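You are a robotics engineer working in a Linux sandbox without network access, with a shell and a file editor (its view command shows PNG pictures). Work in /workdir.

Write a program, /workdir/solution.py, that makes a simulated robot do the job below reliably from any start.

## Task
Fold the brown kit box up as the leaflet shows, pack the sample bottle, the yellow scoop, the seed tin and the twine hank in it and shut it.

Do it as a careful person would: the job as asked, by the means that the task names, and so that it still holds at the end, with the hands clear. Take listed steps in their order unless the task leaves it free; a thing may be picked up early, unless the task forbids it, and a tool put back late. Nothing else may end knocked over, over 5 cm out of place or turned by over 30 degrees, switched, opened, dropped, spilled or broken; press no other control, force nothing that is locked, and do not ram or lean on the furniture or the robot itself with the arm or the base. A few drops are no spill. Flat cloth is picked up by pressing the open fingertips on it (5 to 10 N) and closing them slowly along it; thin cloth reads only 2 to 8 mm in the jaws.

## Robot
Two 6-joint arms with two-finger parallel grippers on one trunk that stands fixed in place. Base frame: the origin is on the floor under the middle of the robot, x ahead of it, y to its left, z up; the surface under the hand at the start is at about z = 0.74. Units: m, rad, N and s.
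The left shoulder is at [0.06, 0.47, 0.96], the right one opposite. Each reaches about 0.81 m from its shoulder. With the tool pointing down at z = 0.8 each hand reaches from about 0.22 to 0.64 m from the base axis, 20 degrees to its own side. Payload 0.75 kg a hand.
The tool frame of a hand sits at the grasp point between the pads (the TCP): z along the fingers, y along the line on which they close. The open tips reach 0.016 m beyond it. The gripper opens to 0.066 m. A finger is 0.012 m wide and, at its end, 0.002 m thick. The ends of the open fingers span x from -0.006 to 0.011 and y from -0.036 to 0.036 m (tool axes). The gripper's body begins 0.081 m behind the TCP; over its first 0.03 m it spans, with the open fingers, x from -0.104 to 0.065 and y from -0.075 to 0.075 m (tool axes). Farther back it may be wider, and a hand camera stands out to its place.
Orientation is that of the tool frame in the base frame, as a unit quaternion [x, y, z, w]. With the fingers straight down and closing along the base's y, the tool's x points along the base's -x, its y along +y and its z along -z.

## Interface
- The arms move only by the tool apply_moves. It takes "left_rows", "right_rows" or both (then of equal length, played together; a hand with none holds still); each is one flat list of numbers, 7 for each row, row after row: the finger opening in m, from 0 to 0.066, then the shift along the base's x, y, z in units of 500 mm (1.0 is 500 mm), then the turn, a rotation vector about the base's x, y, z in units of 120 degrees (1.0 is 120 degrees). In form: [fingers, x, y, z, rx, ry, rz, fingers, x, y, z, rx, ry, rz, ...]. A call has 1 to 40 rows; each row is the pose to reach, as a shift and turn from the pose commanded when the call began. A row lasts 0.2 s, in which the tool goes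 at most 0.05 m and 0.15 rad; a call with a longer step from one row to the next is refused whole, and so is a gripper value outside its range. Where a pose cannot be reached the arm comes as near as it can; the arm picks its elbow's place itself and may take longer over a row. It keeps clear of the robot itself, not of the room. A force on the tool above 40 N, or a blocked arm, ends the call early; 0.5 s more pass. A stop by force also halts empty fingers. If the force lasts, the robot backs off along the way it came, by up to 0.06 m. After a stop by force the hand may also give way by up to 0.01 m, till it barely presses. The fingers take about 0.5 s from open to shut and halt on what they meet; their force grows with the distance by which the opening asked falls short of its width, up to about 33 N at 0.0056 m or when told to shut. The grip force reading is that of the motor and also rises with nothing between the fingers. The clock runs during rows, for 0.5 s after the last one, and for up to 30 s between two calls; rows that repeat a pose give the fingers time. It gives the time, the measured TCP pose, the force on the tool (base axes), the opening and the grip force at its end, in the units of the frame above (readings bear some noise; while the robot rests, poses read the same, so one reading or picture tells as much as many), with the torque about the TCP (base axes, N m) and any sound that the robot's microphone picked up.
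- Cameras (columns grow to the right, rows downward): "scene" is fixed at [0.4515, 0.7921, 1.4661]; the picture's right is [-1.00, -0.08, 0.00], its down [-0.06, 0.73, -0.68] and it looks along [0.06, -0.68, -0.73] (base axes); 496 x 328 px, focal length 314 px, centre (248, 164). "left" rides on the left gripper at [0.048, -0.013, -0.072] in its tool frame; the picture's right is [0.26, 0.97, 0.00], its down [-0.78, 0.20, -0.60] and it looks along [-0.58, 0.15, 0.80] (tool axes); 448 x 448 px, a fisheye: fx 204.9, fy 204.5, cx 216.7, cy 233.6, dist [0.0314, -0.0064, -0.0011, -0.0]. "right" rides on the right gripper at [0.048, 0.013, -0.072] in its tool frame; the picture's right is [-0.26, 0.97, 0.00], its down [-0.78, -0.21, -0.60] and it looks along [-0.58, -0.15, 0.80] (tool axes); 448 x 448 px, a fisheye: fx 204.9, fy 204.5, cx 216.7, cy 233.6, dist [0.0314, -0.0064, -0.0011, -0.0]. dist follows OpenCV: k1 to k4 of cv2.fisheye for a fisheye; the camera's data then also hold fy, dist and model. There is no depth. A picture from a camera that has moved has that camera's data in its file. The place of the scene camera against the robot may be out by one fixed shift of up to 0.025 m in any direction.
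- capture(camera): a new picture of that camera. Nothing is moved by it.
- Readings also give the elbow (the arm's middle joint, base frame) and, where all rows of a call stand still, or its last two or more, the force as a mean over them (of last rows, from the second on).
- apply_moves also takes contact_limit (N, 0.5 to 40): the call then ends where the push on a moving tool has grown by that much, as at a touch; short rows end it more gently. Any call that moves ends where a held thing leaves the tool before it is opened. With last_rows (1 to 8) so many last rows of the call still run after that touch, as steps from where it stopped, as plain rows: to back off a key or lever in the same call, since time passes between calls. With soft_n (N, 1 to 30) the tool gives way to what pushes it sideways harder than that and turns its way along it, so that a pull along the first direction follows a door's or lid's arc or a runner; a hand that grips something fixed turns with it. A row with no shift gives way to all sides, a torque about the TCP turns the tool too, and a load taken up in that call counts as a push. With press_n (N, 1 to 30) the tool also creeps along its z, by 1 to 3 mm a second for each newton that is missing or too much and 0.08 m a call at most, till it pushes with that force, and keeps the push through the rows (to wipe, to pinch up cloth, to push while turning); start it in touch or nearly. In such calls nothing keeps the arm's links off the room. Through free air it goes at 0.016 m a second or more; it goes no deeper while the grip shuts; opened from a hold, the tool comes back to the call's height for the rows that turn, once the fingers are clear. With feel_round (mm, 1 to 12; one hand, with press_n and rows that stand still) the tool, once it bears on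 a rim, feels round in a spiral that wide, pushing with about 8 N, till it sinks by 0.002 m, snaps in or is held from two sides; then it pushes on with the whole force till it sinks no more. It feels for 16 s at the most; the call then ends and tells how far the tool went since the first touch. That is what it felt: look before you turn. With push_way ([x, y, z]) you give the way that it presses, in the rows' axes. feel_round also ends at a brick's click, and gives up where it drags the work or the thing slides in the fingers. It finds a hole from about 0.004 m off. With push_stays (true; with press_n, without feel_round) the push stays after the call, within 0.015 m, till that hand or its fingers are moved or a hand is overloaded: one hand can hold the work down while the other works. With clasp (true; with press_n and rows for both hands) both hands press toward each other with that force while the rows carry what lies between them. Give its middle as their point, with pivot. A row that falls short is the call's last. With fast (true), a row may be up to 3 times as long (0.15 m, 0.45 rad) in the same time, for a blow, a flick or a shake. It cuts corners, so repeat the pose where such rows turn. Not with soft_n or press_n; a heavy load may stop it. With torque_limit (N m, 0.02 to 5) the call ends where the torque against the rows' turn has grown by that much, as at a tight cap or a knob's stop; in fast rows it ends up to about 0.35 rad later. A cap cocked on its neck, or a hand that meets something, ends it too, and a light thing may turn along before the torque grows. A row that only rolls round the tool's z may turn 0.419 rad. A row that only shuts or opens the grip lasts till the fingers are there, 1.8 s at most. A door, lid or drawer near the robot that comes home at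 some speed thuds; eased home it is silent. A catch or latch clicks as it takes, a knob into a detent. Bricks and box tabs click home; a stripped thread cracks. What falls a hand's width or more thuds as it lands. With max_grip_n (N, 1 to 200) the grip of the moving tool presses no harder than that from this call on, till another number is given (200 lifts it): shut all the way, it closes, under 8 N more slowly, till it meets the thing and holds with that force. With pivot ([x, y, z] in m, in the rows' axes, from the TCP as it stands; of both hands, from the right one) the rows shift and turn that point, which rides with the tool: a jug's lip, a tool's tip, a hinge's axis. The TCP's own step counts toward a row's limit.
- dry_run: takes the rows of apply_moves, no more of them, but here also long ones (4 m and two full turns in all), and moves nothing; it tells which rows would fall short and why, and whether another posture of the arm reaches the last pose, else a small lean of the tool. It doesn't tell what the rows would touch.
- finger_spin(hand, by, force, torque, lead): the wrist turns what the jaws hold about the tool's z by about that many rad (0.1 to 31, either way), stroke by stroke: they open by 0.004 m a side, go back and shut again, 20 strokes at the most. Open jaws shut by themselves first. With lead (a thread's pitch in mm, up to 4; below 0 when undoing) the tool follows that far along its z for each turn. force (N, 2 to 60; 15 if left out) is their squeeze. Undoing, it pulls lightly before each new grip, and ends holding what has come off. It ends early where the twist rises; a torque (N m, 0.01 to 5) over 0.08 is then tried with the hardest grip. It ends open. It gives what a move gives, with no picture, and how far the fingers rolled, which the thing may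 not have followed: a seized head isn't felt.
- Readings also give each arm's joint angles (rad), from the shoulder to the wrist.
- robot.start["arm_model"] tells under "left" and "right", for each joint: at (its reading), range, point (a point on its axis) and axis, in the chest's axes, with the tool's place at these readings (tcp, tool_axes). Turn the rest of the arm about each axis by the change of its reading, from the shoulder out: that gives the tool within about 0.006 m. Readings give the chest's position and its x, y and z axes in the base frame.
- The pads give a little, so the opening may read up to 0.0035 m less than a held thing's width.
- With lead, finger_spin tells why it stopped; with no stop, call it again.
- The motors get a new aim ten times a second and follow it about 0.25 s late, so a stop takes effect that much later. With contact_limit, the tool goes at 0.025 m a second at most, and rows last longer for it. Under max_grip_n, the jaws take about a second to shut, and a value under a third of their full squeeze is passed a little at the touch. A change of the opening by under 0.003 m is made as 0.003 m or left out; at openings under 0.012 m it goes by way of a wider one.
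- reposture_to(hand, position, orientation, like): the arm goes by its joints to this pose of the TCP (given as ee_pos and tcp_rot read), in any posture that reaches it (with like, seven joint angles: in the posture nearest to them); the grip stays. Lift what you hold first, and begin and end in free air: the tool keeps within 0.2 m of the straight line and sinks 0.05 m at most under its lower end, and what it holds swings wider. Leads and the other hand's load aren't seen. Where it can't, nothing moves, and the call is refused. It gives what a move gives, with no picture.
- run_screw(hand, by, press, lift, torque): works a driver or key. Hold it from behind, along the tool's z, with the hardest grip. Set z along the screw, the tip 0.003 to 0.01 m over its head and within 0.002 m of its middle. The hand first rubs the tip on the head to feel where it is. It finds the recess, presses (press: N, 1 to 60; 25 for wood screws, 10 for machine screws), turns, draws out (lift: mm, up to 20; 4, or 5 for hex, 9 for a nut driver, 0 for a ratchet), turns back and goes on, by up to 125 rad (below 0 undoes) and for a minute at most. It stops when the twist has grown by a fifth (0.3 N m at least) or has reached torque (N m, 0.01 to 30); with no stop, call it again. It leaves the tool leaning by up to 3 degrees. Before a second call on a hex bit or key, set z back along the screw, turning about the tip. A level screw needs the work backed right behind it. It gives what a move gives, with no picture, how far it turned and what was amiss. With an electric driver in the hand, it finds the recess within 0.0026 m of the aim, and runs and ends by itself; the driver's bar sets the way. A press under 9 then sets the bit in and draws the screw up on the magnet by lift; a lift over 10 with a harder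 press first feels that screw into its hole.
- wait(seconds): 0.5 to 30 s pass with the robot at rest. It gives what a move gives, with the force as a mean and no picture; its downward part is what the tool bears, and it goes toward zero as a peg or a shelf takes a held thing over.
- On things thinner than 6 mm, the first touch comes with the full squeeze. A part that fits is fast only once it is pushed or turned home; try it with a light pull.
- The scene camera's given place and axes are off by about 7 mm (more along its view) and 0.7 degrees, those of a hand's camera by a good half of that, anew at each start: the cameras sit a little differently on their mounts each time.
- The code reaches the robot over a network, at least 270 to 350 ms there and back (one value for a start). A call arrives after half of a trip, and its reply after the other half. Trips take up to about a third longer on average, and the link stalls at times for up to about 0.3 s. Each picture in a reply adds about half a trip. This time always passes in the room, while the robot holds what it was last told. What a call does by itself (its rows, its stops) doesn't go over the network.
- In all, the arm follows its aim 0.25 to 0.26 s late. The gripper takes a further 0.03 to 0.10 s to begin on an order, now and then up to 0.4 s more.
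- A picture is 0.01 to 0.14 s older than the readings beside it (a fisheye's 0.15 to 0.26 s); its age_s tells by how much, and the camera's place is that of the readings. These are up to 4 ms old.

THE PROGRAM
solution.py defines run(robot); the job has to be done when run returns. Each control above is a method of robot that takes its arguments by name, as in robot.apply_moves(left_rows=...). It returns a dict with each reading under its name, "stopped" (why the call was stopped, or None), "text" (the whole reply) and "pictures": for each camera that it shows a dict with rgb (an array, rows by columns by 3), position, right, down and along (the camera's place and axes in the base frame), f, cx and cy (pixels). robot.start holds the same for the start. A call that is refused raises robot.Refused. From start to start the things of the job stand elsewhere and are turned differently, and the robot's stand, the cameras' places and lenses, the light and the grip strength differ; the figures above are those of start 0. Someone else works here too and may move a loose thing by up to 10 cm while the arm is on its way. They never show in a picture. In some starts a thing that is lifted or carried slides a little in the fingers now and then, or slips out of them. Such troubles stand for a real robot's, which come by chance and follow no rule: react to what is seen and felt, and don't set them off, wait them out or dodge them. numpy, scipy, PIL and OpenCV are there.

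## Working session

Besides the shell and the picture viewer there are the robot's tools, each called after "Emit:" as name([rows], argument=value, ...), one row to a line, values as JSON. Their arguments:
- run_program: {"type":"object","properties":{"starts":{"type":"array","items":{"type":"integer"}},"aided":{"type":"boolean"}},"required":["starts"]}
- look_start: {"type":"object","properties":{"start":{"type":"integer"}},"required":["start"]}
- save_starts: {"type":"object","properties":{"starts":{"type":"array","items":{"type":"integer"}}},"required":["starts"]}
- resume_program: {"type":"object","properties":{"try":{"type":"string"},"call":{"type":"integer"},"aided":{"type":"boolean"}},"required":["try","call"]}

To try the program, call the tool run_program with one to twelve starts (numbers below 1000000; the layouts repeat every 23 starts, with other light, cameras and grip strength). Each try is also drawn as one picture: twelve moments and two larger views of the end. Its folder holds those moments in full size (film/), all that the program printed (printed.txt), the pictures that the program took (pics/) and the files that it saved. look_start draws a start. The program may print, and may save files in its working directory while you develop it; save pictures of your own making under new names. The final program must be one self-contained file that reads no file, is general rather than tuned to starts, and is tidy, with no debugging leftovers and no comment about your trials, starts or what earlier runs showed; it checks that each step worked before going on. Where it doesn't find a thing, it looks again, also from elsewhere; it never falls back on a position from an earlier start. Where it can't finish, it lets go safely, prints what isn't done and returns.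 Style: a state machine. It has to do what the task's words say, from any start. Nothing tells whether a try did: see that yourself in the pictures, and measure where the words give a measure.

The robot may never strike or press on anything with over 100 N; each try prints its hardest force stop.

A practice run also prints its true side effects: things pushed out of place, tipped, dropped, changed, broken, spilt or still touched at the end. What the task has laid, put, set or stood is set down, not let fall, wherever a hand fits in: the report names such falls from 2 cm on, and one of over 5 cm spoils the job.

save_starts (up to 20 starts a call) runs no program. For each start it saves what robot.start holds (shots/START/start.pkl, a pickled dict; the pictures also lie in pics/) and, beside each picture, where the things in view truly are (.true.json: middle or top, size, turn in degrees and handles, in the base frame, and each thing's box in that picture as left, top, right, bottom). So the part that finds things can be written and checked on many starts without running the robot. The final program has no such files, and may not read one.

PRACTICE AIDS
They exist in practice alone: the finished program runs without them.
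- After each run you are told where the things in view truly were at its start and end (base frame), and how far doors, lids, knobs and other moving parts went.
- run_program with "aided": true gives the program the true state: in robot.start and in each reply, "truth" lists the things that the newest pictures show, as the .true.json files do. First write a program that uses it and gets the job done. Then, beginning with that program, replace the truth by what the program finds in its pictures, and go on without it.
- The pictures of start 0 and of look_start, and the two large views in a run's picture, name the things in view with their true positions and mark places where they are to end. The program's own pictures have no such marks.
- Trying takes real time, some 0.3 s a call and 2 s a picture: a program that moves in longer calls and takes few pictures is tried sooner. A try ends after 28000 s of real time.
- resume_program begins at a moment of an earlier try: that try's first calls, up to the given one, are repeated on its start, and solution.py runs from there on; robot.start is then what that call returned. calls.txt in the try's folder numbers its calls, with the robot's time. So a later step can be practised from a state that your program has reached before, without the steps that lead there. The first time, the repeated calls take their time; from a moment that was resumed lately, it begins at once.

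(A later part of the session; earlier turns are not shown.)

```bash
cd /workdir && cat dev/trk.py dev/exp.py
```

```text
# ---------------------------------------------------------------- the box: panels in mm, drawn flat
def both(pts): return pts+[(-x,y) for x,y in pts[::-1]]
PANELS={'base':(None,(0,0),(1,0),both([(101.5,-66.5),(101.5,66.5)])),
 'front':('base',(0,-66.5),(0,-1),both([(102.5,-109.5),(102.5,-66.5)])),
 'top':('front',(0,-109.5),(0,-1),both([(98.6,-116.5),(99,-109.5)])),
 'inner':('top',(0,-116.5),(0,-1),both([(96.5,-156),(98.6,-116.5)])),
 'back':('base',(0,66.5),(0,1),both([(102.5,66.5),(102.5,109.7)])),
 'lid':('back',(0,109.7),(0,1),both([(96.6,109.7),(96.6,232.5)])),
 'flap':('lid',(0,232.5),(0,1),both([(90,232.5),(79.5,267.5)]))}
for _s,_n in ((1,'R'),(-1,'L')):
    for _name,_parent,_at,_out,_pts in (
        ('side','base',(101.5,0),(1,0),[(101.5,-63.3),(145,-63.3),(145,63.3),(101.5,63.3)]),
        ('fear','side'+_n,(123,-63.3),(0,-1),[(104.5,-117),(133,-117),(143,-98),(143,-63.3),(104.5,-63.3)]),
        ('bear','side'+_n,(123,63.3),(0,1),[(104.5,63.3),(143,63.3),(143,95),(133,112),(104.5,112)]),
        ('wing','lid',(96.6,170),(1,0),[(96.6,113),(103,116),(115,128),(130,155),(130,214),(96.6,226.5)])):
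        PANELS[_name+_n]=(_parent,(_s*_at[0],_at[1]),(_s*_out[0],_out[1]),[(_s*x,y) for x,y in _pts][::_s])
NAMES=list(PANELS);IDX={n:i for i,n in enumerate(NAMES)};UP=np.array([0,0,1.]);HALF=1.5
def panel_frames(ang):
    out={'base':(np.eye(3),np.zeros(3))}
    for n in NAMES[1:]:
        parent,at,o,_=PANELS[n];R0,t0=out[parent];at=np.array([at[0],at[1],HALF]);R=mat(np.array([o[1],-o[0],0.])*rad(ang[IDX[n]]))
        out[n]=(R0@R,t0+R0@(at-R@at))
    return np.array([out[n][0] for n in NAMES]),np.array([out[n][1] for n in NAMES])
def _outline():
    planes=[];S=[]
    for k,n in enumerate(NAMES):
        pts=np.array(PANELS[n][3],float);pl=[(0,0,1,2*HALF),(0,0,-1,0)]
        for a,b in zip(pts,np.roll(pts,-1,0)):
            l=np.linalg.norm(b-a);d=(b-a)/l;pl.append((d[1],-d[0],0,d[1]*a[0]-d[0]*a[1]))
            for t in np.linspace(0,l,max(2,round(l/4.5))*2+1)[1::2]:
                p=a+d*t
                if n=='inner' and p[1]<-155.9 and 36<abs(p[0])<76:
                    if not 42<abs(p[0])<70: continue
                    p=p+[0,-2.5]
                if 1.5<t<l-1.5: S+=[(k,*p,z,*d,0,0) for z in (0,2*HALF)]
        planes.append(np.array(pl,float))
    for s in (1,-1):
        S+=[(0,s*x,-59.35,HALF,1,0,0,1) for x in np.arange(40,72,3.5)]
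        S+=[(0,s*x,-59.35,2*HALF,0,1,0,2) for x in (37.3,74)]
    return planes,np.array(S)
PLANES,SAMPLES=_outline()
def cast(fr,o,D):
    """First panel that each ray meets: distance, panel, outward normal of the face."""
    T=np.full(len(D),np.inf);K=np.full(len(D),-1);N=np.zeros((len(D),3))
    for k,pl in enumerate(PLANES):
        n=pl[:,:3]@fr[0][k].T;den=D@n.T;den[abs(den)<1e-9]=1e-9;t=(pl[:,3]+n@(fr[1][k]-o))/den
        enter=np.where(den<0,t,-np.inf);j=enter.argmax(1);t0=enter.max(1)
        hit=(t0<np.where(den>0,t,np.inf).min(1))&(t0>0)&(t0<T);T[hit]=t0[hit];K[hit]=k;N[hit]=n[j[hit]]
    return T,K,N
def unit(v): return v/np.maximum(np.linalg.norm(v,axis=-1,keepdims=True),1e-12)
def sample(im,q,order=1,cval=0): return map_coordinates(im,[q[...,1],q[...,0]],order=order,cval=cval)
class View:
    """One picture of a hand's camera with the pose that the hand read."""
    def __init__(s,pic,p,R,mount):
        s.pic=pic;s.p=p;s.arm=np.array(pic['position'])-p+R@mount;s.C=np.array([pic['right'],pic['down'],pic['along']]).T
        im=pic['rgb'].astype(np.float32);I=im.sum(2);sm=cv2.GaussianBlur(im,(0,0),0.7)
        s.warm=np.log((sm[...,0]+25)/(sm[...,2]+25));s.lum=np.log(sm.sum(2)+60)
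        dark=I<np.clip(0.45*np.percentile(I,75),130,230)
        s.hidden=cv2.dilate(cv2.morphologyEx(dark.astype(np.uint8),cv2.MORPH_OPEN,np.ones((8,8))),np.ones((6,6)))
NA=len(NAMES);BOX=slice(0,6);ANG=slice(6,6+NA);HAND={'left':slice(6+NA,12+NA),'right':slice(12+NA,18+NA)};NX=18+NA
class Tracker:
    """State (mm, degrees): box x y z, tilt x y, yaw; the creases; each hand's error of place and turn."""
    def __init__(s):
        s.x=np.zeros(NX);s.x[2]=740;s.P=np.diag(np.r_[np.array([15,15,.2,.1,.1,5]),np.full(NA,.3),[5,5,5,3,3,3]*2]**2)
    def box(s,x=None):
        x=s.x if x is None else x
        return x[:3].copy(),mat(np.radians([x[3],x[4],0]))@Rz(rad(x[5]))
    def hand(s,h,x=None):
        e=(s.x if x is None else x)[HAND[h]];return e[:3]/1000,mat(np.radians(e[3:]))
    def angle(s,n): return s.x[6+IDX[n]]
    def set(s,i,v,sd):
        i=6+IDX[i] if isinstance(i,str) else i
        s.x[i]=v;s.P[i,:]=0;s.P[:,i]=0;s.P[i,i]=sd*sd
    def loosen(s,i,sd):
        i=np.arange(NX)[6+IDX[i] if isinstance(i,str) else i];s.P[i,i]+=np.square(sd)
    def camera(s,h,v,x):
        """The camera's place (mm) and axes in the box's frame."""
        c,Rb=s.box(x);dp,D=s.hand(h,x);return Rb.T@((v.p+dp+D@v.arm)*1000-c),Rb.T@D@v.C
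    def points(s,x,S,fr=None):
        R,t=fr or panel_frames(x[ANG]);k=S[:,0].astype(int);return np.einsum('nij,nj->ni',R[k],S[:,1:4])+t[k]
    def edges(s,h,v,x):
        """Outline points in view: samples, pixels, pixel normals and kinds (0 against the table, 1 slot, 2 against card)."""
        fr=panel_frames(x[ANG]);cam=s.camera(h,v,x);S=SAMPLES;k=S[:,0].astype(int);P=s.points(x,S,fr)
        ray=P-cam[0];dist=np.linalg.norm(ray,axis=1);ray/=dist[:,None];along=np.einsum('nij,nj->ni',fr[0][k],S[:,4:7]);side=unit(np.cross(ray,along))
        hit=[cast(fr,cam[0],unit(ray*dist[:,None]+side*d)) for d in (-0.4,0.4)]
        flip=hit[0][0]>hit[1][0];near=np.minimum(hit[0][0],hit[1][0]);far=np.maximum(hit[0][0],hit[1][0]);side[flip]*=-1
        own=np.where(flip,hit[1][1],hit[0][1])==k;seen=own&(abs(near-dist)<3)
        wide=cast(fr,cam[0],unit(ray*dist[:,None]+side*(1+dist[:,None]*0.022)))
        kind=np.full(len(S),-1);kind[seen&np.isinf(far)&np.isinf(wide[0])]=0
        kind[seen&np.isfinite(far)&(far>dist+7)]=2
        kind[S[:,7]>0]=np.where((near>dist-5)&(S[:,7]==1),1,-1)[S[:,7]>0]
        u=project(v.pic,P,cam);t=unit(project(v.pic,P+along*0.5,cam)-u);n=np.c_[t[:,1],-t[:,0]]
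        n*=np.sign((n*(project(v.pic,P+side*0.5,cam)-u)).sum(1))[:,None]
        ok=(kind>=0)&(ray@cam[1][:,2]>0.4)&(abs((ray*along).sum(1))<0.97)&(sample(v.hidden,u,0,1)==0)
        return S[ok],u[ok],n[ok],kind[ok]
    def response(s,v,u,n,kind,reach):
        """How much each place along the normals looks like the edge sought, from 0 to 1."""
        off=np.arange(-reach-3,reach+3.01,0.5);t=np.c_[-n[:,1],n[:,0]];q=u[:,None]+n[:,None]*off[None,:,None]
        W,L=(sum(sample(im,q+t[:,None]*d) for d in (-1.5,0,1.5))/3 for im in (v.warm,v.lum));m=slice(6,-6)
        r=np.where((kind==0)[:,None],(W[:,4:-8]-W[:,8:-4])/0.12,np.where((kind==1)[:,None],(np.minimum(L[:,:-12],L[:,12:])-L[:,m])/0.25,abs(L[:,4:-8]-L[:,8:-4])/0.2))
        r=np.maximum(r,0);return off[m],np.where(sample(v.hidden,q[:,m],0,1)>0,0,r/(1+r))
    def score(s,h,v,x,panels=None,reach=1.5):
        S,u,n,kind=s.edges(h,v,x)
        if panels: keep=np.isin(S[:,0],[IDX[p] for p in panels]);u,n,kind=u[keep],n[keep],kind[keep]
        if not len(u): return 0.,0
        return float(s.response(v,u,n,kind,reach)[1].max(1).mean()),len(u)
    def update(s,views,reaches=(14,9,6,4,2.5,2)):
        x0=s.x.copy();x=x0.copy();info=np.linalg.inv(s.P+1e-6*np.eye(NX))
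        for reach in reaches:
            obs=[]
            for h,v in views:
                S,u,n,kind=s.edges(h,v,x)
                if len(u)<5: continue
                off,r=s.response(v,u,n,kind,reach);j=(r*(1-0.3*(off/reach)**2))[:,1:-1].argmax(1)+1;i=np.arange(len(j));best=r[i,j]
                frac=np.clip(0.5*(r[i,j-1]-r[i,j+1])/np.minimum(r[i,j-1]-2*best+r[i,j+1],-1e-9),-1,1);ok=best>0.2
                obs.append((h,v,S[ok],(u+n*(off[j]+0.5*frac)[:,None])[ok],n[ok],(np.choose(kind,[1,1,0.5])*np.minimum(1,best*2))[ok]))
            if not obs: return 0,9
            def res(x):
                fr=panel_frames(x[ANG]);return np.concatenate([((project(v.pic,s.points(x,S,fr),s.camera(h,v,x))-tg)*n).sum(1) for h,v,S,tg,n,w in obs])
            e=res(x);J=np.array([(res(x+d*0.01)-e)/0.01 for d in np.eye(NX)]).T;w0=np.concatenate([o[5] for o in obs]);step=np.zeros(NX)
            for scale in (max(reach/2,.8),)*2+(max(reach/4,.6),)*3+(max(reach/7,.5),)*3:
                w=w0/(1+((e+J@step)/scale)**2)/max(scale,1)**2;H=info+J.T@(J*w[:,None])
                step=np.linalg.solve(H,info@(x0-x)-J.T@(w*e))
            x=x+step
        s.x=x;s.P=np.linalg.inv(H);e=abs(e+J@step)
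        return int((e<1).sum()),float((e<1).sum()/sum(len(s.edges(h,v,x)[1]) for h,v in views))
TRUTH={'front':'front wall','top':'wall top','inner':'inner wall','back':'back wall','lid':'lid','flap':'lid flap'}
for _n,_w in (('R','right'),('L','left')): TRUTH.update({'side'+_n:_w+' side','fear'+_n:_w+' front ear','bear'+_n:_w+' back ear','wing'+_n:_w+' lid wing'})
def overlay(T,h,v,k=2):
    im=cv2.resize(v.pic['rgb'][...,::-1],None,fx=k,fy=k,interpolation=cv2.INTER_CUBIC);S,u,n,kind=T.edges(h,v,T.x)
    for a,b in zip(u,kind): cv2.circle(im,tuple(int(round(c)) for c in (a+.5)*k-.5),1,[(0,0,255),(255,255,0),(255,0,0)][b],-1)
    return im[::-1,::-1].copy()

HOLD=(None,None,None,2)
def grip(B,h): return round(B.last[h+'_gripper_width']*1000,1),B.last[h+'_grasp_force']
def short(n): return n[:2]+n[-1] if n[-1] in 'LR' else n[:3]
def look(B,h,tag='',aid=True):
    pic=B.cap(h,str(tag));a=B.A[h];T=B.trk;p,R=B.meas(h)
    if not hasattr(a,'mount'): mountfit(B,h,pic)
    if h in B.seen:
        p0,R0=B.seen[h];d=np.linalg.norm(p-p0)/0.05+np.linalg.norm(rv(R@R0.T))/0.3;T.loosen(HAND[h],np.array([1,1,1,.5,.5,.5])*min(0.5+d,3))
    B.seen[h]=(p,R);b=B.T['brown kit box'];t=1+b['tilt']
    for i,v,sd in ((0,b['centre'][0]*1000,1),(1,b['centre'][1]*1000,1),(5,b['yaw'],.5)): T.set(i,v,sd)
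    T.set(2,b['centre'][2]*1000-1.5 if b['centre'][2]>0.7425 else 740,.2 if b['centre'][2]<0.7425 else 1);T.set(3,0,b['tilt']+.1);T.set(4,0,b['tilt']+.1)
    for n,w in TRUTH.items():
        if w in B.T: T.set(n,B.T[w]['now'],.5)
    v=View(pic,p,R,a.mount);q=T.update([(h,v)]);B.log[-1].update(x=T.x.copy(),mount=a.mount,pR=(p,R))
    old=(a.dp,a.D);a.dp,a.D=T.hand(h);a.pose=(a.pose[0]+a.dp-old[0],a.D@old[1].T@a.pose[1])
    return q
def state(B):
    b=B.T['brown kit box']
    return f"box {int(b['centre'][0]*1000)},{int(b['centre'][1]*1000)},{int(b['centre'][2]*1000)-741} {int(b['yaw'])} t{b['tilt']} "+' '.join(f"{short(n)}={B.T[w]['now']}" for n,w in TRUTH.items() if w in B.T and abs(B.T[w]['now'])>0.9 and (B.T[w]['now']!=B.said.get(n) or 0)) + (B.said.update({n:B.T[w]['now'] for n,w in TRUTH.items() if w in B.T}) or '')
def rep(B,h,K,tag,cal=False):
    if cal: q=look(B,h,tag)
    else: B.cap(h,str(tag))
    (det if tag in('top','drag') else log)(tag,K.tips(B,h) if K else '',force(B,h,K),'g',*grip(B,h),state(B),(q[0],round(q[1],2)) if cal else '')
def crease(B,at,out,cam):
    return Crease(*B.frame(),at,out,cam)
def run(robot):
    B=Bot(robot);B.said={}
    try: job(B)
    except Exception:
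        import traceback;log(traceback.format_exc()[-500:])
    B.save()
def straddle(K,L,a,th,beta,sq=0,N=0,n=1,side=-1):
    t,b=rad(th),rad(beta);e=(L-a)*math.sin(b)-3*math.cos(b);g=(L-a)*math.cos(b)+3*math.sin(b)-0.05*e
    x,z=a*math.cos(t)-1.5*math.sin(t),1.5+a*math.sin(t)+1.5*math.cos(t)
    if side>0: return K.pose(x+g*math.cos(t-b),z+g*math.sin(t-b),th-beta,g-sq,side=1,n=n)
    return K.pose(x,z,th-beta,g,g-sq,N=N,n=n)

FLAPS={'sideR':((101.5,0),(1,0),43.5),'sideL':((-101.5,0),(-1,0),43.5),'inner':((0,-109.5),(0,-1),46.5),'flap':((0,232.5),(0,1),35),'wingR':((96.6,185),(1,0),33.4),'wingL':((-96.6,185),(-1,0),33.4)}
def angle(B,n): return B.T[TRUTH[n]]['now']+(B.T[TRUTH['top']]['now'] if n=='inner' else 0)
def pick_cam(B,h,at,out,poses):
    best=None
    for s in (1,-1):
        cam=(-out[1]*s,out[0]*s);K=crease(B,at,out,cam);q=B.A[h].q;cost=0
        for a in poses:
            q1=ik(h,*K.pose(*a)[:2])
            if q1 is None or (q1>HI-.08).any() or (q1<LO+.08).any() or q1[4]<0.3: cost=1e9;break
            cost+=abs(q1-q).max()+0.5*abs(q1[5]);q=q1
        if best is None or cost<best[0]: best=(cost,cam)
    return best[1] if best[0]<1e8 else None
def travel(B,h,p,R,g):
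    a=B.A[h];z=max(p[2],a.pose[0][2],0.825)
    if a.lost: B.move(**{h:[(np.r_[a.pose[0][:2],z],None)]});B.repost(h,np.r_[p[:2],z],R)
    q0=ik(h,np.r_[a.pose[0][:2],z]-a.dp,a.D.T@a.pose[1],a.q);q1=ik(h,np.r_[p[:2],z]-a.dp,a.D.T@R)
    n=max(1,int(abs(q1-q0).max()/0.3));way=[(np.r_[a.pose[0][:2],z],None)]
    for i in range(1,n+1):
        P,Q=fk(h,q0+(q1-q0)*i/n);way.append((np.r_[(P+a.dp)[:2],z],a.D@Q,g))
    B.move(v=0.045,w=0.14,adapt=True,**{h:way+[(p,R,g),HOLD]})
def bite(L,d,th,e):
    x=L*math.cos(rad(th))+d+1.5*math.sin(rad(th));y=L*math.sin(rad(th))-1.5-1.5*math.cos(rad(th));r=math.hypot(x,y)
    return math.degrees(math.atan2(y,x)-math.asin(e/r)),math.sqrt(r*r-e*e)
def force(B,h,K=None):
    F=B.felt(h)
    if K: F=[F@K.ex,F@K.xt,F[2]]
    return f'{np.linalg.norm(B.read(h)):.0f}:'+','.join(f'{x:.0f}' for x in F)
def lever(B,h,name,cam,N=14,top=54):
    at,out,L=FLAPS[name];K=crease(B,at,out,cam)
    travel(B,h,*K.pose(L+3,20,-2,66,side=1)[:3]);look(B,h,'hover');K=crease(B,at,out,cam);th0=angle(B,name)
    if th0>19: return th0
    xe=L*math.cos(rad(th0))+1.5*math.sin(rad(th0));d=66-xe-2.5;t=-2.0;e=max(0,L*math.sin(rad(th0))-0.7)
    B.move(v=0.008,**{h:[K.pose(-d,10,t,66),K.pose(-d,3,t,66),K.pose(-d,3,t,66,N=N,T=1,n=3),HOLD]});t0=K.tilt(B,h)
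    look(B,h,'down');K=crease(B,at,out,cam);tp=K.tips(B,h);t1=K.tilt(B,h);K.o=K.o+[0,0,(tp[0][1]-3)/1000]
    r=K.o[:2]-SH[h][:2];psi=math.degrees(math.acos(unit(r)@K.ex[:2]));d=-tp[0][0];g=66-max(0,tp[1][0]-xe-2.5);ps=[]
    for i in range(4):
        g-=5.3 if i==0 else 3.1
        B.move(**{h:[K.pose(-d,3,t,B.A[h].g*1000,N=N,T=2,n=2),K.pose(-d,3,t,d+xe,g,N=N,T=2),HOLD]});w,f=grip(B,h);ps.append((w,f,round(K.tilt(B,h),1)));d=min(d,w-xe+1)
        if f>6: break
        t+=0.5
    out=[];off=t+2.6-0.6;th=th0
    if f>4:
        for stop in (th0+15,top):
            way=[]
            while th<stop:
                th+=2.5 if stop<top else 4;t,gc=bite(L,d,th,e)
                if gc-g<(3.4 if th<th0+4 else 4.4): g-=3.1;d-=0.3
                way.append(K.pose(-d,3,t+off,gc,g,N=N,T=min(7,2+(th-th0))))
            ok=B.move(**{h:way+[HOLD]});B.cap(h);out.append((round(angle(B,name)),grip(B,h)[1],force(B,h)))
            if grip(B,h)[1]<2 or not ok: break
    t=K.tilt(B,h);w=grip(B,h)[0]
    B.move(**{h:[K.pose(-d,3,t,w,w+3,N=3,n=2),K.pose(-d,5,t,min(w+8,66),n=2),K.pose(-d,20,max(t-10,0),66,n=2),K.pose(-d,45,0,66),HOLD]});look(B,h,'free')
    log(f'{name} psi{psi:.0f} r{np.linalg.norm(r):.2f} from {th0:.1f} t {t0:.1f}/{t1:.1f}',tp,ps,out,'->',round(angle(B,name),1));return angle(B,name)
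def W(B,p): c,Rb=B.frame();return c+Rb@np.array(p,float)/1000
def drag(B,h,at,to):
  for i in range(2):
    c,Rb=B.frame();d=np.r_[np.array(to)-c[:2],0]
    if np.linalg.norm(d)<0.014: return
    cam=pick_cam(B,h,at,(1,0),[(0,3,0,40)]);K=crease(B,at,(1,0),cam)
    travel(B,h,*K.pose(0,15,0,40,side=0)[:3]);a=[K.pose(0,3,0,40,side=0),K.pose(0,3,0,40,side=0,N=6,n=2)];K.o=K.o+d+unit(d)*0.008
    B.move(v=0.016,**{h:a+[K.pose(0,3,0,40,side=0,N=6),HOLD]});det('   lag',K.tips(B,h));K.o=K.o-unit(d)*0.008
    B.move(**{h:[K.pose(0,3,0,40,side=0,n=2),K.pose(0,60,0,66,side=0),HOLD]});rep(B,h,None,'drag',1)
def twist(B,h,name,cam,tilt=54,N=2):
    at,out,L=FLAPS[name];K=crease(B,at,out,cam);th=angle(B,name);t0=max(th-48,-25);be=th-t0;xe=L*math.cos(rad(th))+1
    a=L-27
    while 1.5+a*math.sin(rad(th))+1.5+((L-a)*math.cos(rad(be))+2)*math.sin(rad(t0))<2.5: a+=0.5
    travel(B,h,*K.pose(xe+5,L*math.sin(rad(th))+8,t0,40,side=1)[:3]);look(B,h,'above');K=crease(B,at,out,cam);a2=max(a,L-23)
    way=[K.pose(xe+3,4,t0,40,side=1),straddle(K,L,a,th,be,-12,side=1),straddle(K,L,a,th,be,n=2)]+[straddle(K,L,a+1,th+k,be) for k in (10,20,30)]
    B.move(v=0.009,**{h:way+[HOLD]});rep(B,h,K,'   in')
    way=[straddle(K,L,a2,t+b,b,sq,N=N) for t,b,sq in ((t0+35,58,1),(t0+39,66,2),(t0+43,74,3),(t0+49,82,4),(36,88,6),(tilt,90,8))]
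    B.move(w=0.09,**{h:way+[HOLD]});rep(B,h,K,'   twist')
    B.move(w=0.12,**{h:[straddle(K,L,a2,t+90,90,8,N=1) for t in (40,25,10)]+[K.pose(0,a2+2,0,20,side=0,n=2),K.pose(0,70,0,40,side=0),HOLD]});rep(B,h,None,'   free',1)
def two(B,I,O,sign,N=0,gc=None,n=1):
    """Tips at I and O (box mm)."""
    I,O=W(B,I),W(B,O);g=np.linalg.norm(O-I);y=(O-I)/g;Z=unit(-UP+y*y[2]);y=y*sign;R=np.array([np.cross(y,Z),y,Z]).T
    p=(I+O)/2-R@[0.0047,0,0.016];F=np.array([0,0,-N])
    return p,R,g if gc is None else gc/1000,n,np.r_[F,np.cross(I-p,F)]
def ear(B,h,sx,sy,N=10):
    P=np.array([24,29.]);loc=lambda q,z:(sx*(101.5-q[0]),sy*(63.3-q[1]),z)
    path=[(-21,-14),(-9,-20),(6,-22),(20,-14),(28,-2),(31,12),(29.5,22.5)];best=None
    for sign in (1,-1):
        qs=[ik(h,*two(B,loc(P,3),loc(q,6),sign)[:2]) for q in path]
        if any(q is None for q in qs): continue
        cost=max(abs(q[5]) for q in qs)+10*max(abs(a-b).max()>2 for a,b in zip(qs,qs[1:]))
        if best is None or cost<best[0]: best=(cost,sign)
    sign=best[1];pose=lambda q,z,up=0,**k:two(B,loc(P,3+up),loc(q,z+up),sign,**k)
    travel(B,h,*pose(path[0],7,52)[:3]);rep(B,h,None,'ear',1)
    zs=[3+np.linalg.norm(P-q)*0.07 for q in path]
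    B.move(v=0.012,**{h:[pose(path[0],7,52),pose(path[0],7),pose(path[0],7,N=N,n=2)]+[pose(q,z,N=N,n=2) for q,z in zip(path[1:5],zs[1:])]+[HOLD]});rep(B,h,None,'   90')
    B.move(**{h:[pose(q,z,N=N,n=2) for q,z in zip(path[5:],zs[5:])]+[pose(path[-1],zs[-1],N=N,gc=2,n=2),HOLD]});rep(B,h,None,'   in')
    B.move(**{h:[pose(path[5],zs[5],N=N,n=2),pose(path[4],zs[4],N=N,n=2),pose(path[3],zs[3],N=4,n=2),pose(path[3],zs[3],3,n=2),pose(path[3],zs[3],60),HOLD]});rep(B,h,None,'   free',1)
def raise_flap(B,h,name,**k):
    at,out,L=FLAPS[name];cam=pick_cam(B,h,at,out,[(-20,30,0,66),(-20,3,45,60),(15,10,-20,20),(-15,15,54,5)])
    for i in range(4):
        if lever(B,h,name,cam)>19: break
    twist(B,h,name,cam,**k)
def wake(B,h='left'):
    B.cap('scene');B.repost('right',np.array([0.35,-0.3,0.95]),DOWN);B.repost(h,np.array([0.42,0.25,0.93]),DOWN);rep(B,h,None,'top',1)
```

```bash
cd /workdir && cat dev/f3.py
```

```text
FLAT=-2.3
def kept(th): return max(0,0.63*th-8.7)
def corner(L,th): return np.array([L*math.cos(rad(th))+1.5*math.sin(rad(th)),1.5+L*math.sin(rad(th))-1.5*math.cos(rad(th))])
def gap(L,d,th,t):
    if th-t<90: return (corner(L,th)-[-d,3])@[math.cos(rad(t)),math.sin(rad(t))]
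    return (1.5+d*math.sin(rad(th))+1.5*math.cos(rad(th)))/math.sin(rad(th-t))
def lean(L,d,th,e):
    x,z=corner(L,th)-[-d,3];r=math.hypot(x,z);a,b=corner(L-8,th)-[-d,3]
    t=math.degrees(math.atan2(z,x)-math.asin(min(e/r,1))) if th<110 else lean(L,d,109.9,e)+(th-110)*0.6
    return min(t,50,max(12,math.degrees(math.atan2(b,a))) if th>100 else 50)
def settle(B,h):
    if np.linalg.norm(B.true(h)[0]-B.A[h].pose[0])>0.011: log('  ! off');p,R=B.A[h].pose;B.resync(h);B.move(**{h:[(p,R),HOLD]})
SQUEEZE={'sid':12,'win':12,'fla':17,'inn':14}
def fold(B,h,name,cam,end=164,need=86,N=14):
    at,out,L=FLAPS[name];K=crease(B,at,out,cam);th0=angle(B,name);room=lambda th:min(63.3-corner(L,min(th,90))[0],L+4 if end>150 else 26);P=SQUEEZE[name[:3]]
    D=room(th0);travel(B,h,*K.pose(-D,max(25,corner(L,th0)[1]+12),FLAT,66)[:3]);look(B,h,'hover');K=crease(B,at,out,cam)
    r=K.o[:2]-SH[h][:2];line=f'{name} psi{math.degrees(math.acos(unit(r)@K.ex[:2])):.0f} r{np.linalg.norm(r):.2f}';det(line);way=[];t0=B.last['clock']
    for cycle in range(8):
        B.move(v=0.008,**{h:way+[K.pose(-D,3,FLAT,66),K.pose(-D,3,FLAT,66,N=N,n=2),(None,None,None,3)]});f0=force(B,h,K);c0=K.o.copy()
        look(B,h,'down');K=crease(B,at,out,cam);tp=K.tips(B,h);slid=(K.o-c0)@K.ex*1000;th0=angle(B,name);d=-tp[0][0];t=FLAT;line+=f' {th0:.0f}'
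        if abs(tp[0][1]-3)>5 or d<5:
            line+=' miss';det('  miss',tp);D=room(th0);way=[K.pose(-D,corner(L,th0)[1]+12,FLAT,66,n=4)];continue
        K.o=K.o+[0,0,(tp[0][1]-3)/1000];B.var=(B.var+1)%4 if not cycle else (B.var+1+(cycle%2)*2)%4;drift=0.25*(B.var%2);cap=B.var>1
        xe=corner(L,min(th0,90))[0];e=corner(L,th0)[1];g=min(d+xe,63.5)+0.3;ps=[]
        if th0<12:
            for i in range(4):
                g-=3.1
                B.move(**{h:[K.pose(-d,3,t,d+xe,g,N=N,T=4),HOLD]});w,f=grip(B,h);ps.append(f)
                if f>(P-2 if th0<2 else 4): break
                t+=0.4
            d=min(d,w-xe+1+f/15)
        else: g=grip(B,h)[0]
        full=th0>5 and bite(L,d,97,min(e,25))[0]<=50;line+=f" {'Z' if full else 'A' if th0<2 else 'B'}{B.var}"
        top=end if full else 28 if th0<2 else 45 if th0<6 else 58;th=th0-(2.5 if th0>=12 else 0);up=[];off=t-lean(L,d,th0,e) if th0<60 else 0
        while th<top:
            th=min(top,th+(2.5 if th<min(th0+25,50) else 4.5 if th<70 else 7));t=lean(L,d,th,e)+off*max(0,1-(th-th0)/70) if th0<60 else min(FLAT+(th-th0),lean(L,d,th,0))
            G=gap(L,d,th,t);sq=np.interp(th,[20,60,100],[P/4.5,P/6.5,2.5])+(3 if cap and th<65 else 0)
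            if (th0>=2 or cap) and G-g<sq: g-=max(3.1,sq-(G-g));d-=0.5*(th<70)
            x=-d-(drift*min(th-th0,45) if th0<35 else 0);up.append((th,t,G,x,K.pose(x,3,t,G,max(g,0),N=N,T=np.interp(th,[0,60,130,160],[4,5,5,1]))))
        rows=[u[4] for u in up];ok=B.move(opts=dict(max_grip_n=P if cap else 200),**{h:rows[:1]+[HOLD]*(th0>=12)+rows[1:]+[HOLD]*int(full)});B.cap(h);a=(angle(B,name),grip(B,h),force(B,h,K),K.tips(B,h)[0],round(K.tilt(B,h)));way=[];low=kept(top)
        line+=f'>{a[0]:.0f}'+'!'*int(a[0]<top-12)
        if ok:
            for th,t,G,_,_ in up[-2::-1]:
                if th<low-2: break
                if th<70 and len(way)%2==0 and th>low+8: way.append(None);continue
                if G-g>np.interp(th-low,[0,15],[4.5,5.5]): g+=max(3.1,G-g-3)
                way.append(K.pose(x,3,t,G,g,N=N,T=min(3,(th-low)/4)))
            way=[w for w in way if w]
        else: t=K.tilt(B,h);G=grip(B,h)[0]
        way+=[K.pose(x,3,t,G,min(66,G+5),N=N/2,n=2)];D=room(low)-x-d-0.5*(top-th0)*0
        det(f'  {th0:.1f} v{B.var} I{tp[0]} s{slid:.0f} {f0}',ps,'->',top,*a,'' if ok else 'STOP')
        if full:
            G=min(66,d+max(0,corner(L,low)[0])+12);B.move(opts=dict(max_grip_n=200),**{h:way+[K.pose(x,6,max(low-90,FLAT),G,n=2),K.pose(x,62,0,G),HOLD]});look(B,h,'free');th0=angle(B,name);way=[];K=crease(B,at,out,cam);D=room(th0)
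            if th0>=need: break
            way=[K.pose(-D,58,FLAT,66,n=3)]
        else:
            B.move(opts=dict(max_grip_n=200),**{h:way+[K.pose(x,6,max(FLAT,t-6),66,n=2),K.pose(x,8,FLAT,66,n=2),HOLD]});settle(B,h);look(B,h,'up');K=crease(B,at,out,cam);th0=angle(B,name);D=room(th0);way=[K.pose(-D,8,FLAT,66,n=2)]
    else: B.move(**{h:way+[K.pose(-D,62,0,66)]})
    log(line,f'= {th0:.0f} in {B.last["clock"]-t0:.0f}s');return th0>=need
def hull(B):
    fr=panel_frames(B.trk.x[ANG]);return np.concatenate([np.c_[np.array(PANELS[n][3]),np.zeros(len(PANELS[n][3]))]@fr[0][k].T+fr[1][k] for k,n in enumerate(NAMES)])[:,:2]/1000
SPOTS=dict(FLAPS,front=((0,-66.5),(0,-1),46),fearR=((90,-55),None,0),fearL=((-90,-55),None,0),bearR=((90,55),None,0),bearL=((-90,55),None,0))
def ease(c,yaw,name):
    """How well the left arm works at this panel, for boxes at c turned by yaw: under 0 it cannot."""
    at,out,L=SPOTS[name];z=np.exp(1j*np.radians(yaw));p=c+z*complex(*at)/1000;u=p-complex(*SH['left'][:2]);r=abs(u)
    m=[(r-0.27)/0.05,(0.55-r)/0.07,(p.real-0.31)/0.02,(0.545-p.imag)/0.02]
    if out:
        ex=z*complex(*out);psi=np.degrees(abs(np.angle(ex/u)));e=p+ex*(L+4)/1000;w=p-ex*0.17
        m+=[(psi-36)/25,(e.real-0.305)/0.015,(0.545-e.imag)/0.015,(0.575-abs(w-complex(*SH['left'][:2])))/0.06,(w.real-0.27)/0.03,(abs(w-complex(*SH['left'][:2]))-0.24)/0.05,(0.66-w.real)/0.03,0.3+(165-psi)/45]
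    return np.minimum(np.min(m,0),1)
def arrange(B,names,turn=True):
    c,Rb=B.frame();c0=complex(*c[:2]);y0=B.trk.x[5]
    if ease(c0,y0,names[0])>(0.45 if turn else 0.15): return
    X,Y,A=np.meshgrid(np.arange(0.33,0.56,0.01),np.arange(0.16,0.52,0.01),y0+(np.arange(-175,176,5.) if turn else np.zeros(1)),indexing='ij');C=(X+1j*Y).ravel();A=A.ravel()
    H=hull(B);P=C[:,None]+np.exp(1j*np.radians(A))[:,None]*(H[:,0]+1j*H[:,1]);now=c0+np.exp(1j*rad(y0))*(H[:,0]+1j*H[:,1])
    ok=(P.imag.min(1)>min(0.14,now.imag.min() if not turn else 1))&(P.real.max(1)<0.665);score=0;run=np.ones(len(C),bool)
    for i,n in enumerate(names):
        e=ease(C,A,n);run&=e>(0.55 if i else 0.1);score=score+run*((0.3+e)*(2 if i==0 else 0.6))
    if turn:
        held=lambda c,a,s:(lambda p:(abs(abs(p-complex(*SH['left'][:2]))-0.39)<0.145)&(p.real>0.28))(c+np.exp(1j*np.radians(a))*complex(s*0.11,0.025))
        ok&=np.any([held(C,A,s)&(held(c0,y0,s) or len(up)==1) for up in [[s for s,n in ((1,'sideR'),(-1,'sideL')) if angle(B,n)>60]] for s in up],0)
    score=np.where(ok,score-abs(A-y0)/300-abs(C-c0)*2,-9);k=score.argmax();det('arrange',names[0],np.round(C[k],2),round(A[k]),[round(float(ease(C[k],A[k],n)),1) for n in names])
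    if turn: carry(B,C[k],A[k])
    else: drag(B,'left',(0,0),(C[k].real,C[k].imag))
def carry(B,to,yaw,h='left'):
    c,Rb=B.frame();c0=complex(*c[:2]);y0=B.trk.x[5];best=None;n=max(2,int(abs(yaw-y0)/12),int(abs(to-c0)/0.03));H=hull(B);H=H[:,0]+1j*H[:,1];path=[]
    for f in np.linspace(0,1,n+1):
        a=y0+(yaw-y0)*f;z=np.exp(1j*rad(a));mid=(c0+np.exp(1j*rad(y0))*0.05j)*(1-f)+(to+np.exp(1j*rad(yaw))*0.05j)*f;p=mid-z*0.05j;P=p+z*H
        if 0<f<1: p+=1j*max(0,min(0.14,(c0+np.exp(1j*rad(y0))*H).imag.min())-P.imag.min())-max(0,P.real.max()-0.665)
        path.append((np.array([p.real,p.imag,0.74]),Rz(rad(a))))
    for name in ('sideR','sideL'):
        th=angle(B,name);at,out,L=FLAPS[name];at=(at[0],25)
        if th<60: continue
        for s in (1,-1):
            pose=lambda fr,a,g,up=0,at=at,out=out,s=s,th=th:Crease(*fr,at,out,(0,s)).pose(a*math.cos(rad(th)),1.5+a*math.sin(rad(th))+up,th-90,g,side=0)[:3]
            qs=[ik(h,*pose(fr,62,0)[:2]) for fr in path]
            if any(q is None for q in qs): continue
            qs=np.unwrap(qs,axis=0);cost=abs(qs[:,5]).max()+0.3*abs(qs[0]-B.A[h].q).max()+9*(abs(qs[:,5]).max()>2.95)+9*(qs[:,4].min()<0.35)+9*(min(pose(fr,20,0)[0][0] for fr in path)<0.29)
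            if best is None or cost<best[0]: best=(cost,pose)
    pose=best[1];travel(B,h,*pose(B.frame(),58,36));look(B,h,'carry');fr=B.frame()
    B.move(v=0.012,**{h:[pose(fr,20,36),pose(fr,20,0)+(3,),HOLD]});w=grip(B,h)
    B.move(v=0.02,w=0.1,**{h:[pose(fr,20,0,6)]+[pose(f,20,0,6) for f in path[1:]]+[pose(path[-1],20,0,1)+(3,),pose(path[-1],20,36,1)+(3,),pose(path[-1],60,36),HOLD]});look(B,h,'carried')
    det('  carried',w,round(best[0],1),state(B),f't={B.last["clock"]:.0f}')
def do_fold(B,name,**k):
    h='left';at,out,L=FLAPS[name];cam=pick_cam(B,h,at,out,[(-20,30,0,66),(-20,3,15,60),(-20,3,30,60),(-25,3,50,20)]);return fold(B,h,name,cam,**k)
def job(B):
    h='left';wake(B);c,Rb=B.frame();B.var=int(c[0]*1000)%4;sides=sorted(('sideR','sideL'),key=lambda n:-max(ease(complex(x,c[1]),B.trk.x[5],n)-abs(x-c[0])*3 for x in np.arange(0.35,0.5,0.01)))
    todo=sides+['wingR','wingL','flap','inner']
    for i,n in enumerate(todo):
        arrange(B,todo[i:] if i else todo[:1],i>0)
        if not do_fold(B,n,**(dict(end=140,need=72) if i<2 else dict(end=164,need=60))) and not i: return
```

View /workdir/start0/pics/000_scene.png

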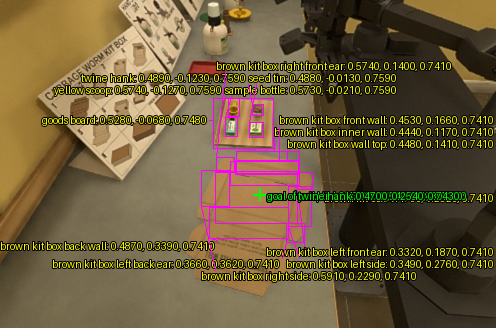

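```bash
cd /workdir && ls v | head -50; ls runs | tail -12; cat runs/036_start0/out.txt; cat runs/034_start0/out.txt; tail -5 runs/036_start0/calls.txt; tail -5 runs/034_start0/calls.txt
```

```text
a.png
b.png
blank.png
c.png
poses.pkl
032_start6
033_start1
034_start0
034_start1
034_start17
034_start6
035_start0
035_start1
035_start6
036_start0
036_start1
036_start6
sideL psi158 r0.37 0 A2>29 11 B1>21! 21 Z2>142 = 74 in 44s
sideR psi64 r0.33 0 A3>0! 0 A2>3! 3 B3>6! 6 B2>57 27 Z3>142 = 75 in 73s
wingR psi80 r0.50 0 A0>6! 5 Z3>166 = 91 in 35s
wingL psi79 r0.48 0 A0>27 7 Z3>166 = 93 in 33s
flap psi87 r0.37 0 A0>1! 1 A3>4! 4 B0>46 15 Z3>161 = 89 in 58s
^^^^^^^^^^^^^^^^^^^^^^^^^^^^^^^^^^^^^^^^^^^^^^^^^^^^^^^^^^^^^^^^^^^^^^^^^^^^^^^^^^^^^^^^^^^^^^^^^^^^^^^^^^^^^^^^^^^^^^^^^^^^^^^^
  File "solution.py", line 99, in move
    if q is None or (q>HI).any() or (q<LO).any() or abs(q[4])<0.2: raise RuntimeError(f'unreachable {h} {p} {q}')
                                                                   ^^^^^^^^^^^^^^^^^^^^^^^^^^^^^^^^^^^^^^^^^^^^^^
RuntimeError: unreachable left [0.3771 0.4274 0.7821] [ 0.1108  0.2174  2.4491  0.1622  0.1866 -2.0237]

mount left [-0.1 -0.4 -4.5] 1.29 0.3
top  5:2,-1,6 g 66.0 0.0 box 470,252,0 -11 t0  (224, 0.9)
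sideL psi158 r0.37 t=10
  0.0 I[-17.6, 1.7] s-0 18:4,1,20 [2.2, 9.6, 19.7] -> 28 7.3 (50.8, 0.1) 26:2,2,18 [-13.5, 1.6] 19 
  7.3 I[-18.0, 1.6] s0 24:7,5,24 [1.6, 10.0] -> 62 18.4 (47.2, 0.1) 26:3,2,16 [-16.0, 0.2] 38 
  18.4 I[-17.8, 1.8] s-7 22:-2,-2,23 [0.0, 8.6] -> 62 22.6 (42.8, 0.0) 23:-0,1,15 [-14.6, 0.3] 30 
  16.9 I[-21.9, 1.8] s-2 23:4,2,24 [0.1, 8.8] -> 62 49.3 (48.8, 1.3) 29:3,4,19 [-18.1, 0.5] 30 
  21.4 I[-22.2, 2.0] s-1 26:5,2,28 [0.1, 6.9] -> 137 126.9 (8.2, 0.1) 16:1,0,16 [-16.2, -0.4] 50 
  set 68.0
  68.0 I[-24.7, 1.9] s0 20:2,2,21 [] -> 137 138.4 (13.4, 2.2) 25:12,4,17 [-22.1, -0.7] 50 
  set 75.9
arrange sideR (0.43+0.31j) 56 [1.0, 1.0, 1.0, -1.1]
  carried (1.8, 32.7) 1.0 box 428,311,1 55 t0 siL=74.4 feL=-1.1 beL=-1.2 t=104
sideR psi65 r0.43 t=108
  0.0 I[-20.5, 0.7] s-0 17:-1,4,18 [12.8] -> 28 30.3 (62.0, 4.8) 21:4,3,24 [-23.1, 5.1] 16 
  8.0 I[-18.3, 0.5] s-1 17:-1,2,19 [13.0] -> 62 11.0 (49.6, 0.1) 29:1,-2,25 [-22.8, 5.2] 36 
  11.0 I[-18.5, 0.2] s-6 18:-2,6,19 [12.8] -> 62 10.4 (47.4, 0.0) 28:-0,-1,24 [-23.7, 5.4] 34 
  10.4 I[-18.0, 0.2] s-6 21:4,-6,21 [7.6] -> 62 59.4 (48.8, 0.1) 28:1,2,24 [-23.3, 5.5] 34 
  28.3 I[-18.5, 0.5] s-5 19:2,-3,20 [0.0, 2.9, 3.6, 4.0] -> 62 81.7 (38.8, 0.1) 33:-7,3,29 [-21.3, 5.1] 25 
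  40.9 I[-27.0, 1.1] s2 17:-2,4,19 [0.0, 0.0, 0.8, 1.0] -> 137 149.6 (12.0, 17.2) 21:-6,-5,20 [-27.9, 3.7] 49 
  set 79.8
ear  6:0,-1,0 g 62.0 0.0 box 422,302,1 57 t0 siR=79.8 feR=-18.9 beR=-18.8 siL=74.2 (128, 0.75)
   90  7:-2,1,10 g 31.2 0.0 box 417,299,0 55 t0 siR=82.5 feR=88.9 beR=-13.6 
   in  12:2,-2,13 g 3.0 4.1 box 412,303,1 55 t0 siR=76.3 feR=127.9 
   free  8:-1,1,0 g 43.8 0.1 box 412,306,1 56 t0 feR=68.4 beL=-1.1 (84, 0.76)
ear  6:0,-0,-0 g 62.8 0.0 box 412,306,1 56 t0  (64, 0.97)
   90  11:1,-2,12 g 31.0 0.0 box 403,318,0 63 t0 feR=68.3 siL=82.5 feL=83.0 
   in  10:-3,3,11 g 2.8 4.0 box 398,319,1 62 t0 feR=68.2 siL=72.2 feL=123.4 
   free  8:-1,1,0 g 43.6 0.0 box 393,320,1 61 t0 feL=66.3 (67, 0.85)
148 316.5 s apply_moves
149 316.8 s capture
150 322.7 s apply_moves
151 322.9 s capture
152 326.2 s apply_moves
103 221.7 s capture
104 225.1 s apply_moves
105 225.4 s capture
106 229.6 s apply_moves
107 229.9 s capture
```

```bash
cd /workdir && cut -c1-170 runs/036_start0/det.txt | head -48; echo; cut -c1-170 runs/036_start6/det.txt | tail -22; tail -3 runs/036_start6/calls.txt
```

```text
mount left [-0.7  0.6 -3.4] 1.27 0.24
top  5:2,-1,6 g 66.0 0.0 box 470,252,0 -11 t0  (227, 0.91)
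sideL psi158 r0.37
  0.0 v2 I[-18.3, 2.4] s-0 23:4,3,24 [6.3, 16.9] -> 28 28.6 (58.2, 10.9) 32:6,4,22 [-17.3, 1.6] 18 
  11.2 v1 I[-18.7, 2.9] s-0 24:-2,1,26 [5.7] -> 58 21.1 (47.8, 0.1) 26:2,0,17 [-27.3, 0.5] 31 
  21.1 v2 I[-21.1, 3.1] s0 25:-5,-2,26 [] -> 140 141.5 (10.8, 21.5) 24:12,4,16 [-18.6, -1.1] 50 
sideL psi158 r0.37 0 A2>29 11 B1>21! 21 Z2>142 = 74 in 44s
arrange sideR (0.35+0.41j) -96 [1.0, 0.8, 0.9, -1.3, -7.6]
  carried (1.8, 33.1) 3.1 box 353,397,1 -96 t0 siL=71.4 t=74
sideR psi64 r0.33
  0.0 v3 I[-20.1, 2.6] s-0 25:-2,4,26 [5.6, 15.9] -> 28 0.0 (55.4, 0.0) 10:2,7,17 [-27.1, 2.2] 17 
  0.0 v2 I[-17.9, 2.1] s-0 19:2,-4,20 [5.6, 13.2] -> 28 2.6 (54.0, 0.1) 11:-1,7,18 [-20.4, 2.0] 17 
  2.6 v3 I[-19.5, 1.9] s-0 17:-2,2,19 [1.8, 9.8] -> 45 6.3 (48.8, 0.1) 27:3,3,21 [-26.8, 0.7] 28 
  6.3 v2 I[-19.7, 1.6] s-0 19:-2,2,21 [0.0, 8.9] -> 58 57.4 (49.2, 5.6) 34:2,7,23 [-17.5, -0.0] 35 
  26.9 v3 I[-23.8, 1.6] s0 21:-3,4,22 [] -> 140 142.2 (13.6, 9.6) 19:4,4,16 [-33.3, -1.2] 50 
sideR psi64 r0.33 0 A3>0! 0 A2>3! 3 B3>6! 6 B2>57 27 Z3>142 = 75 in 73s
wingR psi80 r0.50
  0.0 v0 I[-29.0, 1.7] s-0 18:-3,2,20 [7.0, 16.1] -> 28 5.6 (55.2, 0.0) 15:3,11,20 [-32.2, 1.5] 12 
  5.1 v3 I[-29.9, 1.0] s-0 23:2,-9,22 [4.0, 13.6] -> 164 165.5 (6.0, 11.6) 24:1,9,20 [-41.9, -2.9] 49 
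wingR psi80 r0.50 0 A0>6! 5 Z3>166 = 91 in 35s
arrange wingL (0.34+0.42j) -99 [1.0, -1.4, -8.2]
  carried (1.8, 32.8) 0.9 box 341,420,1 -99 t0 siR=73.7 feR=-4.4 beR=-4.4 wiR=90.5 t=201
wingL psi79 r0.48
  0.1 v0 I[-29.5, 2.8] s-1 22:-3,11,21 [8.7, 16.9] -> 28 26.9 (60.0, 9.6) 21:6,4,22 [-30.9, 5.3] 12 
  7.0 v3 I[-28.5, 2.3] s0 24:2,-8,24 [6.9] -> 164 165.6 (5.6, 7.2) 26:-0,3,27 [-39.3, 5.9] 50 
wingL psi79 r0.48 0 A0>27 7 Z3>166 = 93 in 33s
arrange flap (0.49+0.4j) -218 [1.0, 0.6]
  carried (1.8, 33.5) 2.1 box 483,401,1 141 t0 siL=68.3 wiL=92.8 t=254
flap psi87 r0.37
  0.1 v0 I[-28.4, 2.7] s-0 22:-0,2,24 [7.2, 16.4] -> 28 1.0 (56.0, 0.0) 34:3,5,26 [-30.1, 1.9] 13 
  1.0 v3 I[-28.8, 2.8] s0 23:0,-3,24 [5.2, 16.5] -> 28 4.1 (54.0, 0.1) 29:4,0,22 [-34.0, 1.8] 12 
  4.1 v0 I[-28.0, 2.5] s-0 22:1,0,24 [5.6] -> 45 45.5 (54.8, 1.6) 36:4,6,27 [-29.5, 0.8] 20 
  14.9 v3 I[-30.9, 2.5] s-0 23:-1,-6,24 [] -> 164 160.9 (6.0, 16.9) 18:-0,-0,17 [-38.9, -2.8] 50 
flap psi87 r0.37 0 A0>1! 1 A3>4! 4 B0>46 15 Z3>161 = 89 in 58s
arrange inner (0.46+0.39j) 211 [1.0]
^^^^^^^^^^^^^^^^^^^^^^^^^^^^^^^^^^^^^^^^^^^^^^^^^^^^^^^^^^^^^^^^^^^^^^^^^^^^^^^^^^^^^^^^^^^^^^^^^^^^^^^^^^^^^^^^^^^^^^^^^^^^^^^^
  File "solution.py", line 99, in move
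    if q is None or (q>HI).any() or (q<LO).any() or abs(q[4])<0.2: raise RuntimeError(f'unreachable {h} {p} {q}')
                                                                   ^^^^^^^^^^^^^^^^^^^^^^^^^^^^^^^^^^^^^^^^^^^^^^
RuntimeError: unreachable left [0.3771 0.4274 0.7821] [ 0.1108  0.2174  2.4491  0.1622  0.1866 -2.0237]


arrange flap (0.49+0.4j) -218 [1.0, 0.6]
  carried (2.1, 21.9) 2.1 box 485,391,1 143 t0 siR=75.2 wiR=97.0 siL=74.3 wiL=90.4 t=384
flap psi84 r0.39
  0.1 v3 I[-27.5, 2.8] s-0 25:1,-1,26 [2.2, 8.9, 21.2] -> 28 0.1 (51.0, 0.0) 33:8,2,25 [-28.5, 4.1] 14 
  0.1 v2 I[-27.6, 3.3] s-0 22:-2,6,23 [2.7, 8.7, 20.7] -> 28 25.8 (56.1, 5.8) 31:7,-3,25 [-24.8, 3.8] 13 
  7.3 v3 I[-27.8, 3.2] s-0 25:0,-3,26 [2.7, 9.3] -> 164 7.6 (0.0, 0.0) 25:6,5,25 [-33.9, 8.4] 50 
  ! row 26 (left hand): the force on the tool passed its limit  34
  7.6 v2 I[-26.3, 2.2] s-0 21:0,8,22 [4.4] -> 164 37.8 (27.5, 0.1) 4:-2,-2,1 [-16.4, 12.2] 50 STOP
  27.7 v3 I[-30.9, 1.8] s-0 20:0,10,19 [] -> 164 167.0 (5.7, 15.6) 26:-1,-7,26 [-37.2, 8.4] 50 
flap psi84 r0.39 0 A3>0! 0 A2>26 7 Z3>8! 8 Z2>38! 28 Z3>167 = 93 in 89s
arrange inner (0.45+0.39j) 213 [1.0]
  carried (2.1, 21.9) 3.5 box 449,384,1 -147 t0 fla=93.2 siR=75.6 siL=74.2 t=495
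inner psi122 r0.33
  1.5 v0 I[-15.6, 1.7] s0 16:1,1,18 [6.4, 12.8] -> 28 29.1 (60.5, 8.9) 36:10,2,25 [-14.7, 3.4] 18 
  1.3 v3 I[-16.0, 1.6] s0 16:-1,-4,17 [6.8, 12.8] -> 28 29.2 (60.9, 12.8) 34:9,1,25 [-20.3, 3.4] 18 
  1.5 v0 I[-14.4, 1.2] s-0 21:5,5,22 [6.7, 12.8] -> 28 29.1 (59.2, 8.9) 38:9,5,28 [-13.6, 3.9] 18 
  1.2 v3 I[-15.6, 1.5] s-0 17:1,4,18 [6.8, 12.7] -> 28 29.299999999999997 (60.5, 12.2) 34:9,0,24 [-20.8, 3.7] 18 
  1.3 v0 I[-16.3, 1.4] s0 20:-1,-1,21 [6.9, 13.2] -> 28 29.5 (61.1, 8.6) 37:10,1,27 [-14.7, 3.8] 18 
  1.1 v3 I[-14.9, 1.7] s-0 18:-0,-2,20 [10.0, 20.9] -> 28 29.8 (60.1, 12.8) 33:8,-2,25 [-20.3, 3.8] 18 
  1.1 v0 I[-16.9, 1.6] s0 18:-2,-1,20 [6.1, 13.1] -> 28 29.4 (61.7, 9.3) 36:10,1,26 [-15.8, 3.7] 18 
  1.4 v3 I[-15.9, 1.3] s0 16:-1,1,18 [6.5, 12.7] -> 28 29.700000000000003 (60.9, 11.8) 33:9,-0,24 [-19.7, 4.1] 18 
inner psi122 r0.33 2 A0>29 1 A3>29 2 A0>29 1 A3>29 1 A0>30 1 A3>30 1 A0>29 1 A3>30 = 1 in 121s
303 618.1 s apply_moves
304 618.4 s capture
305 620.7 s apply_moves
```

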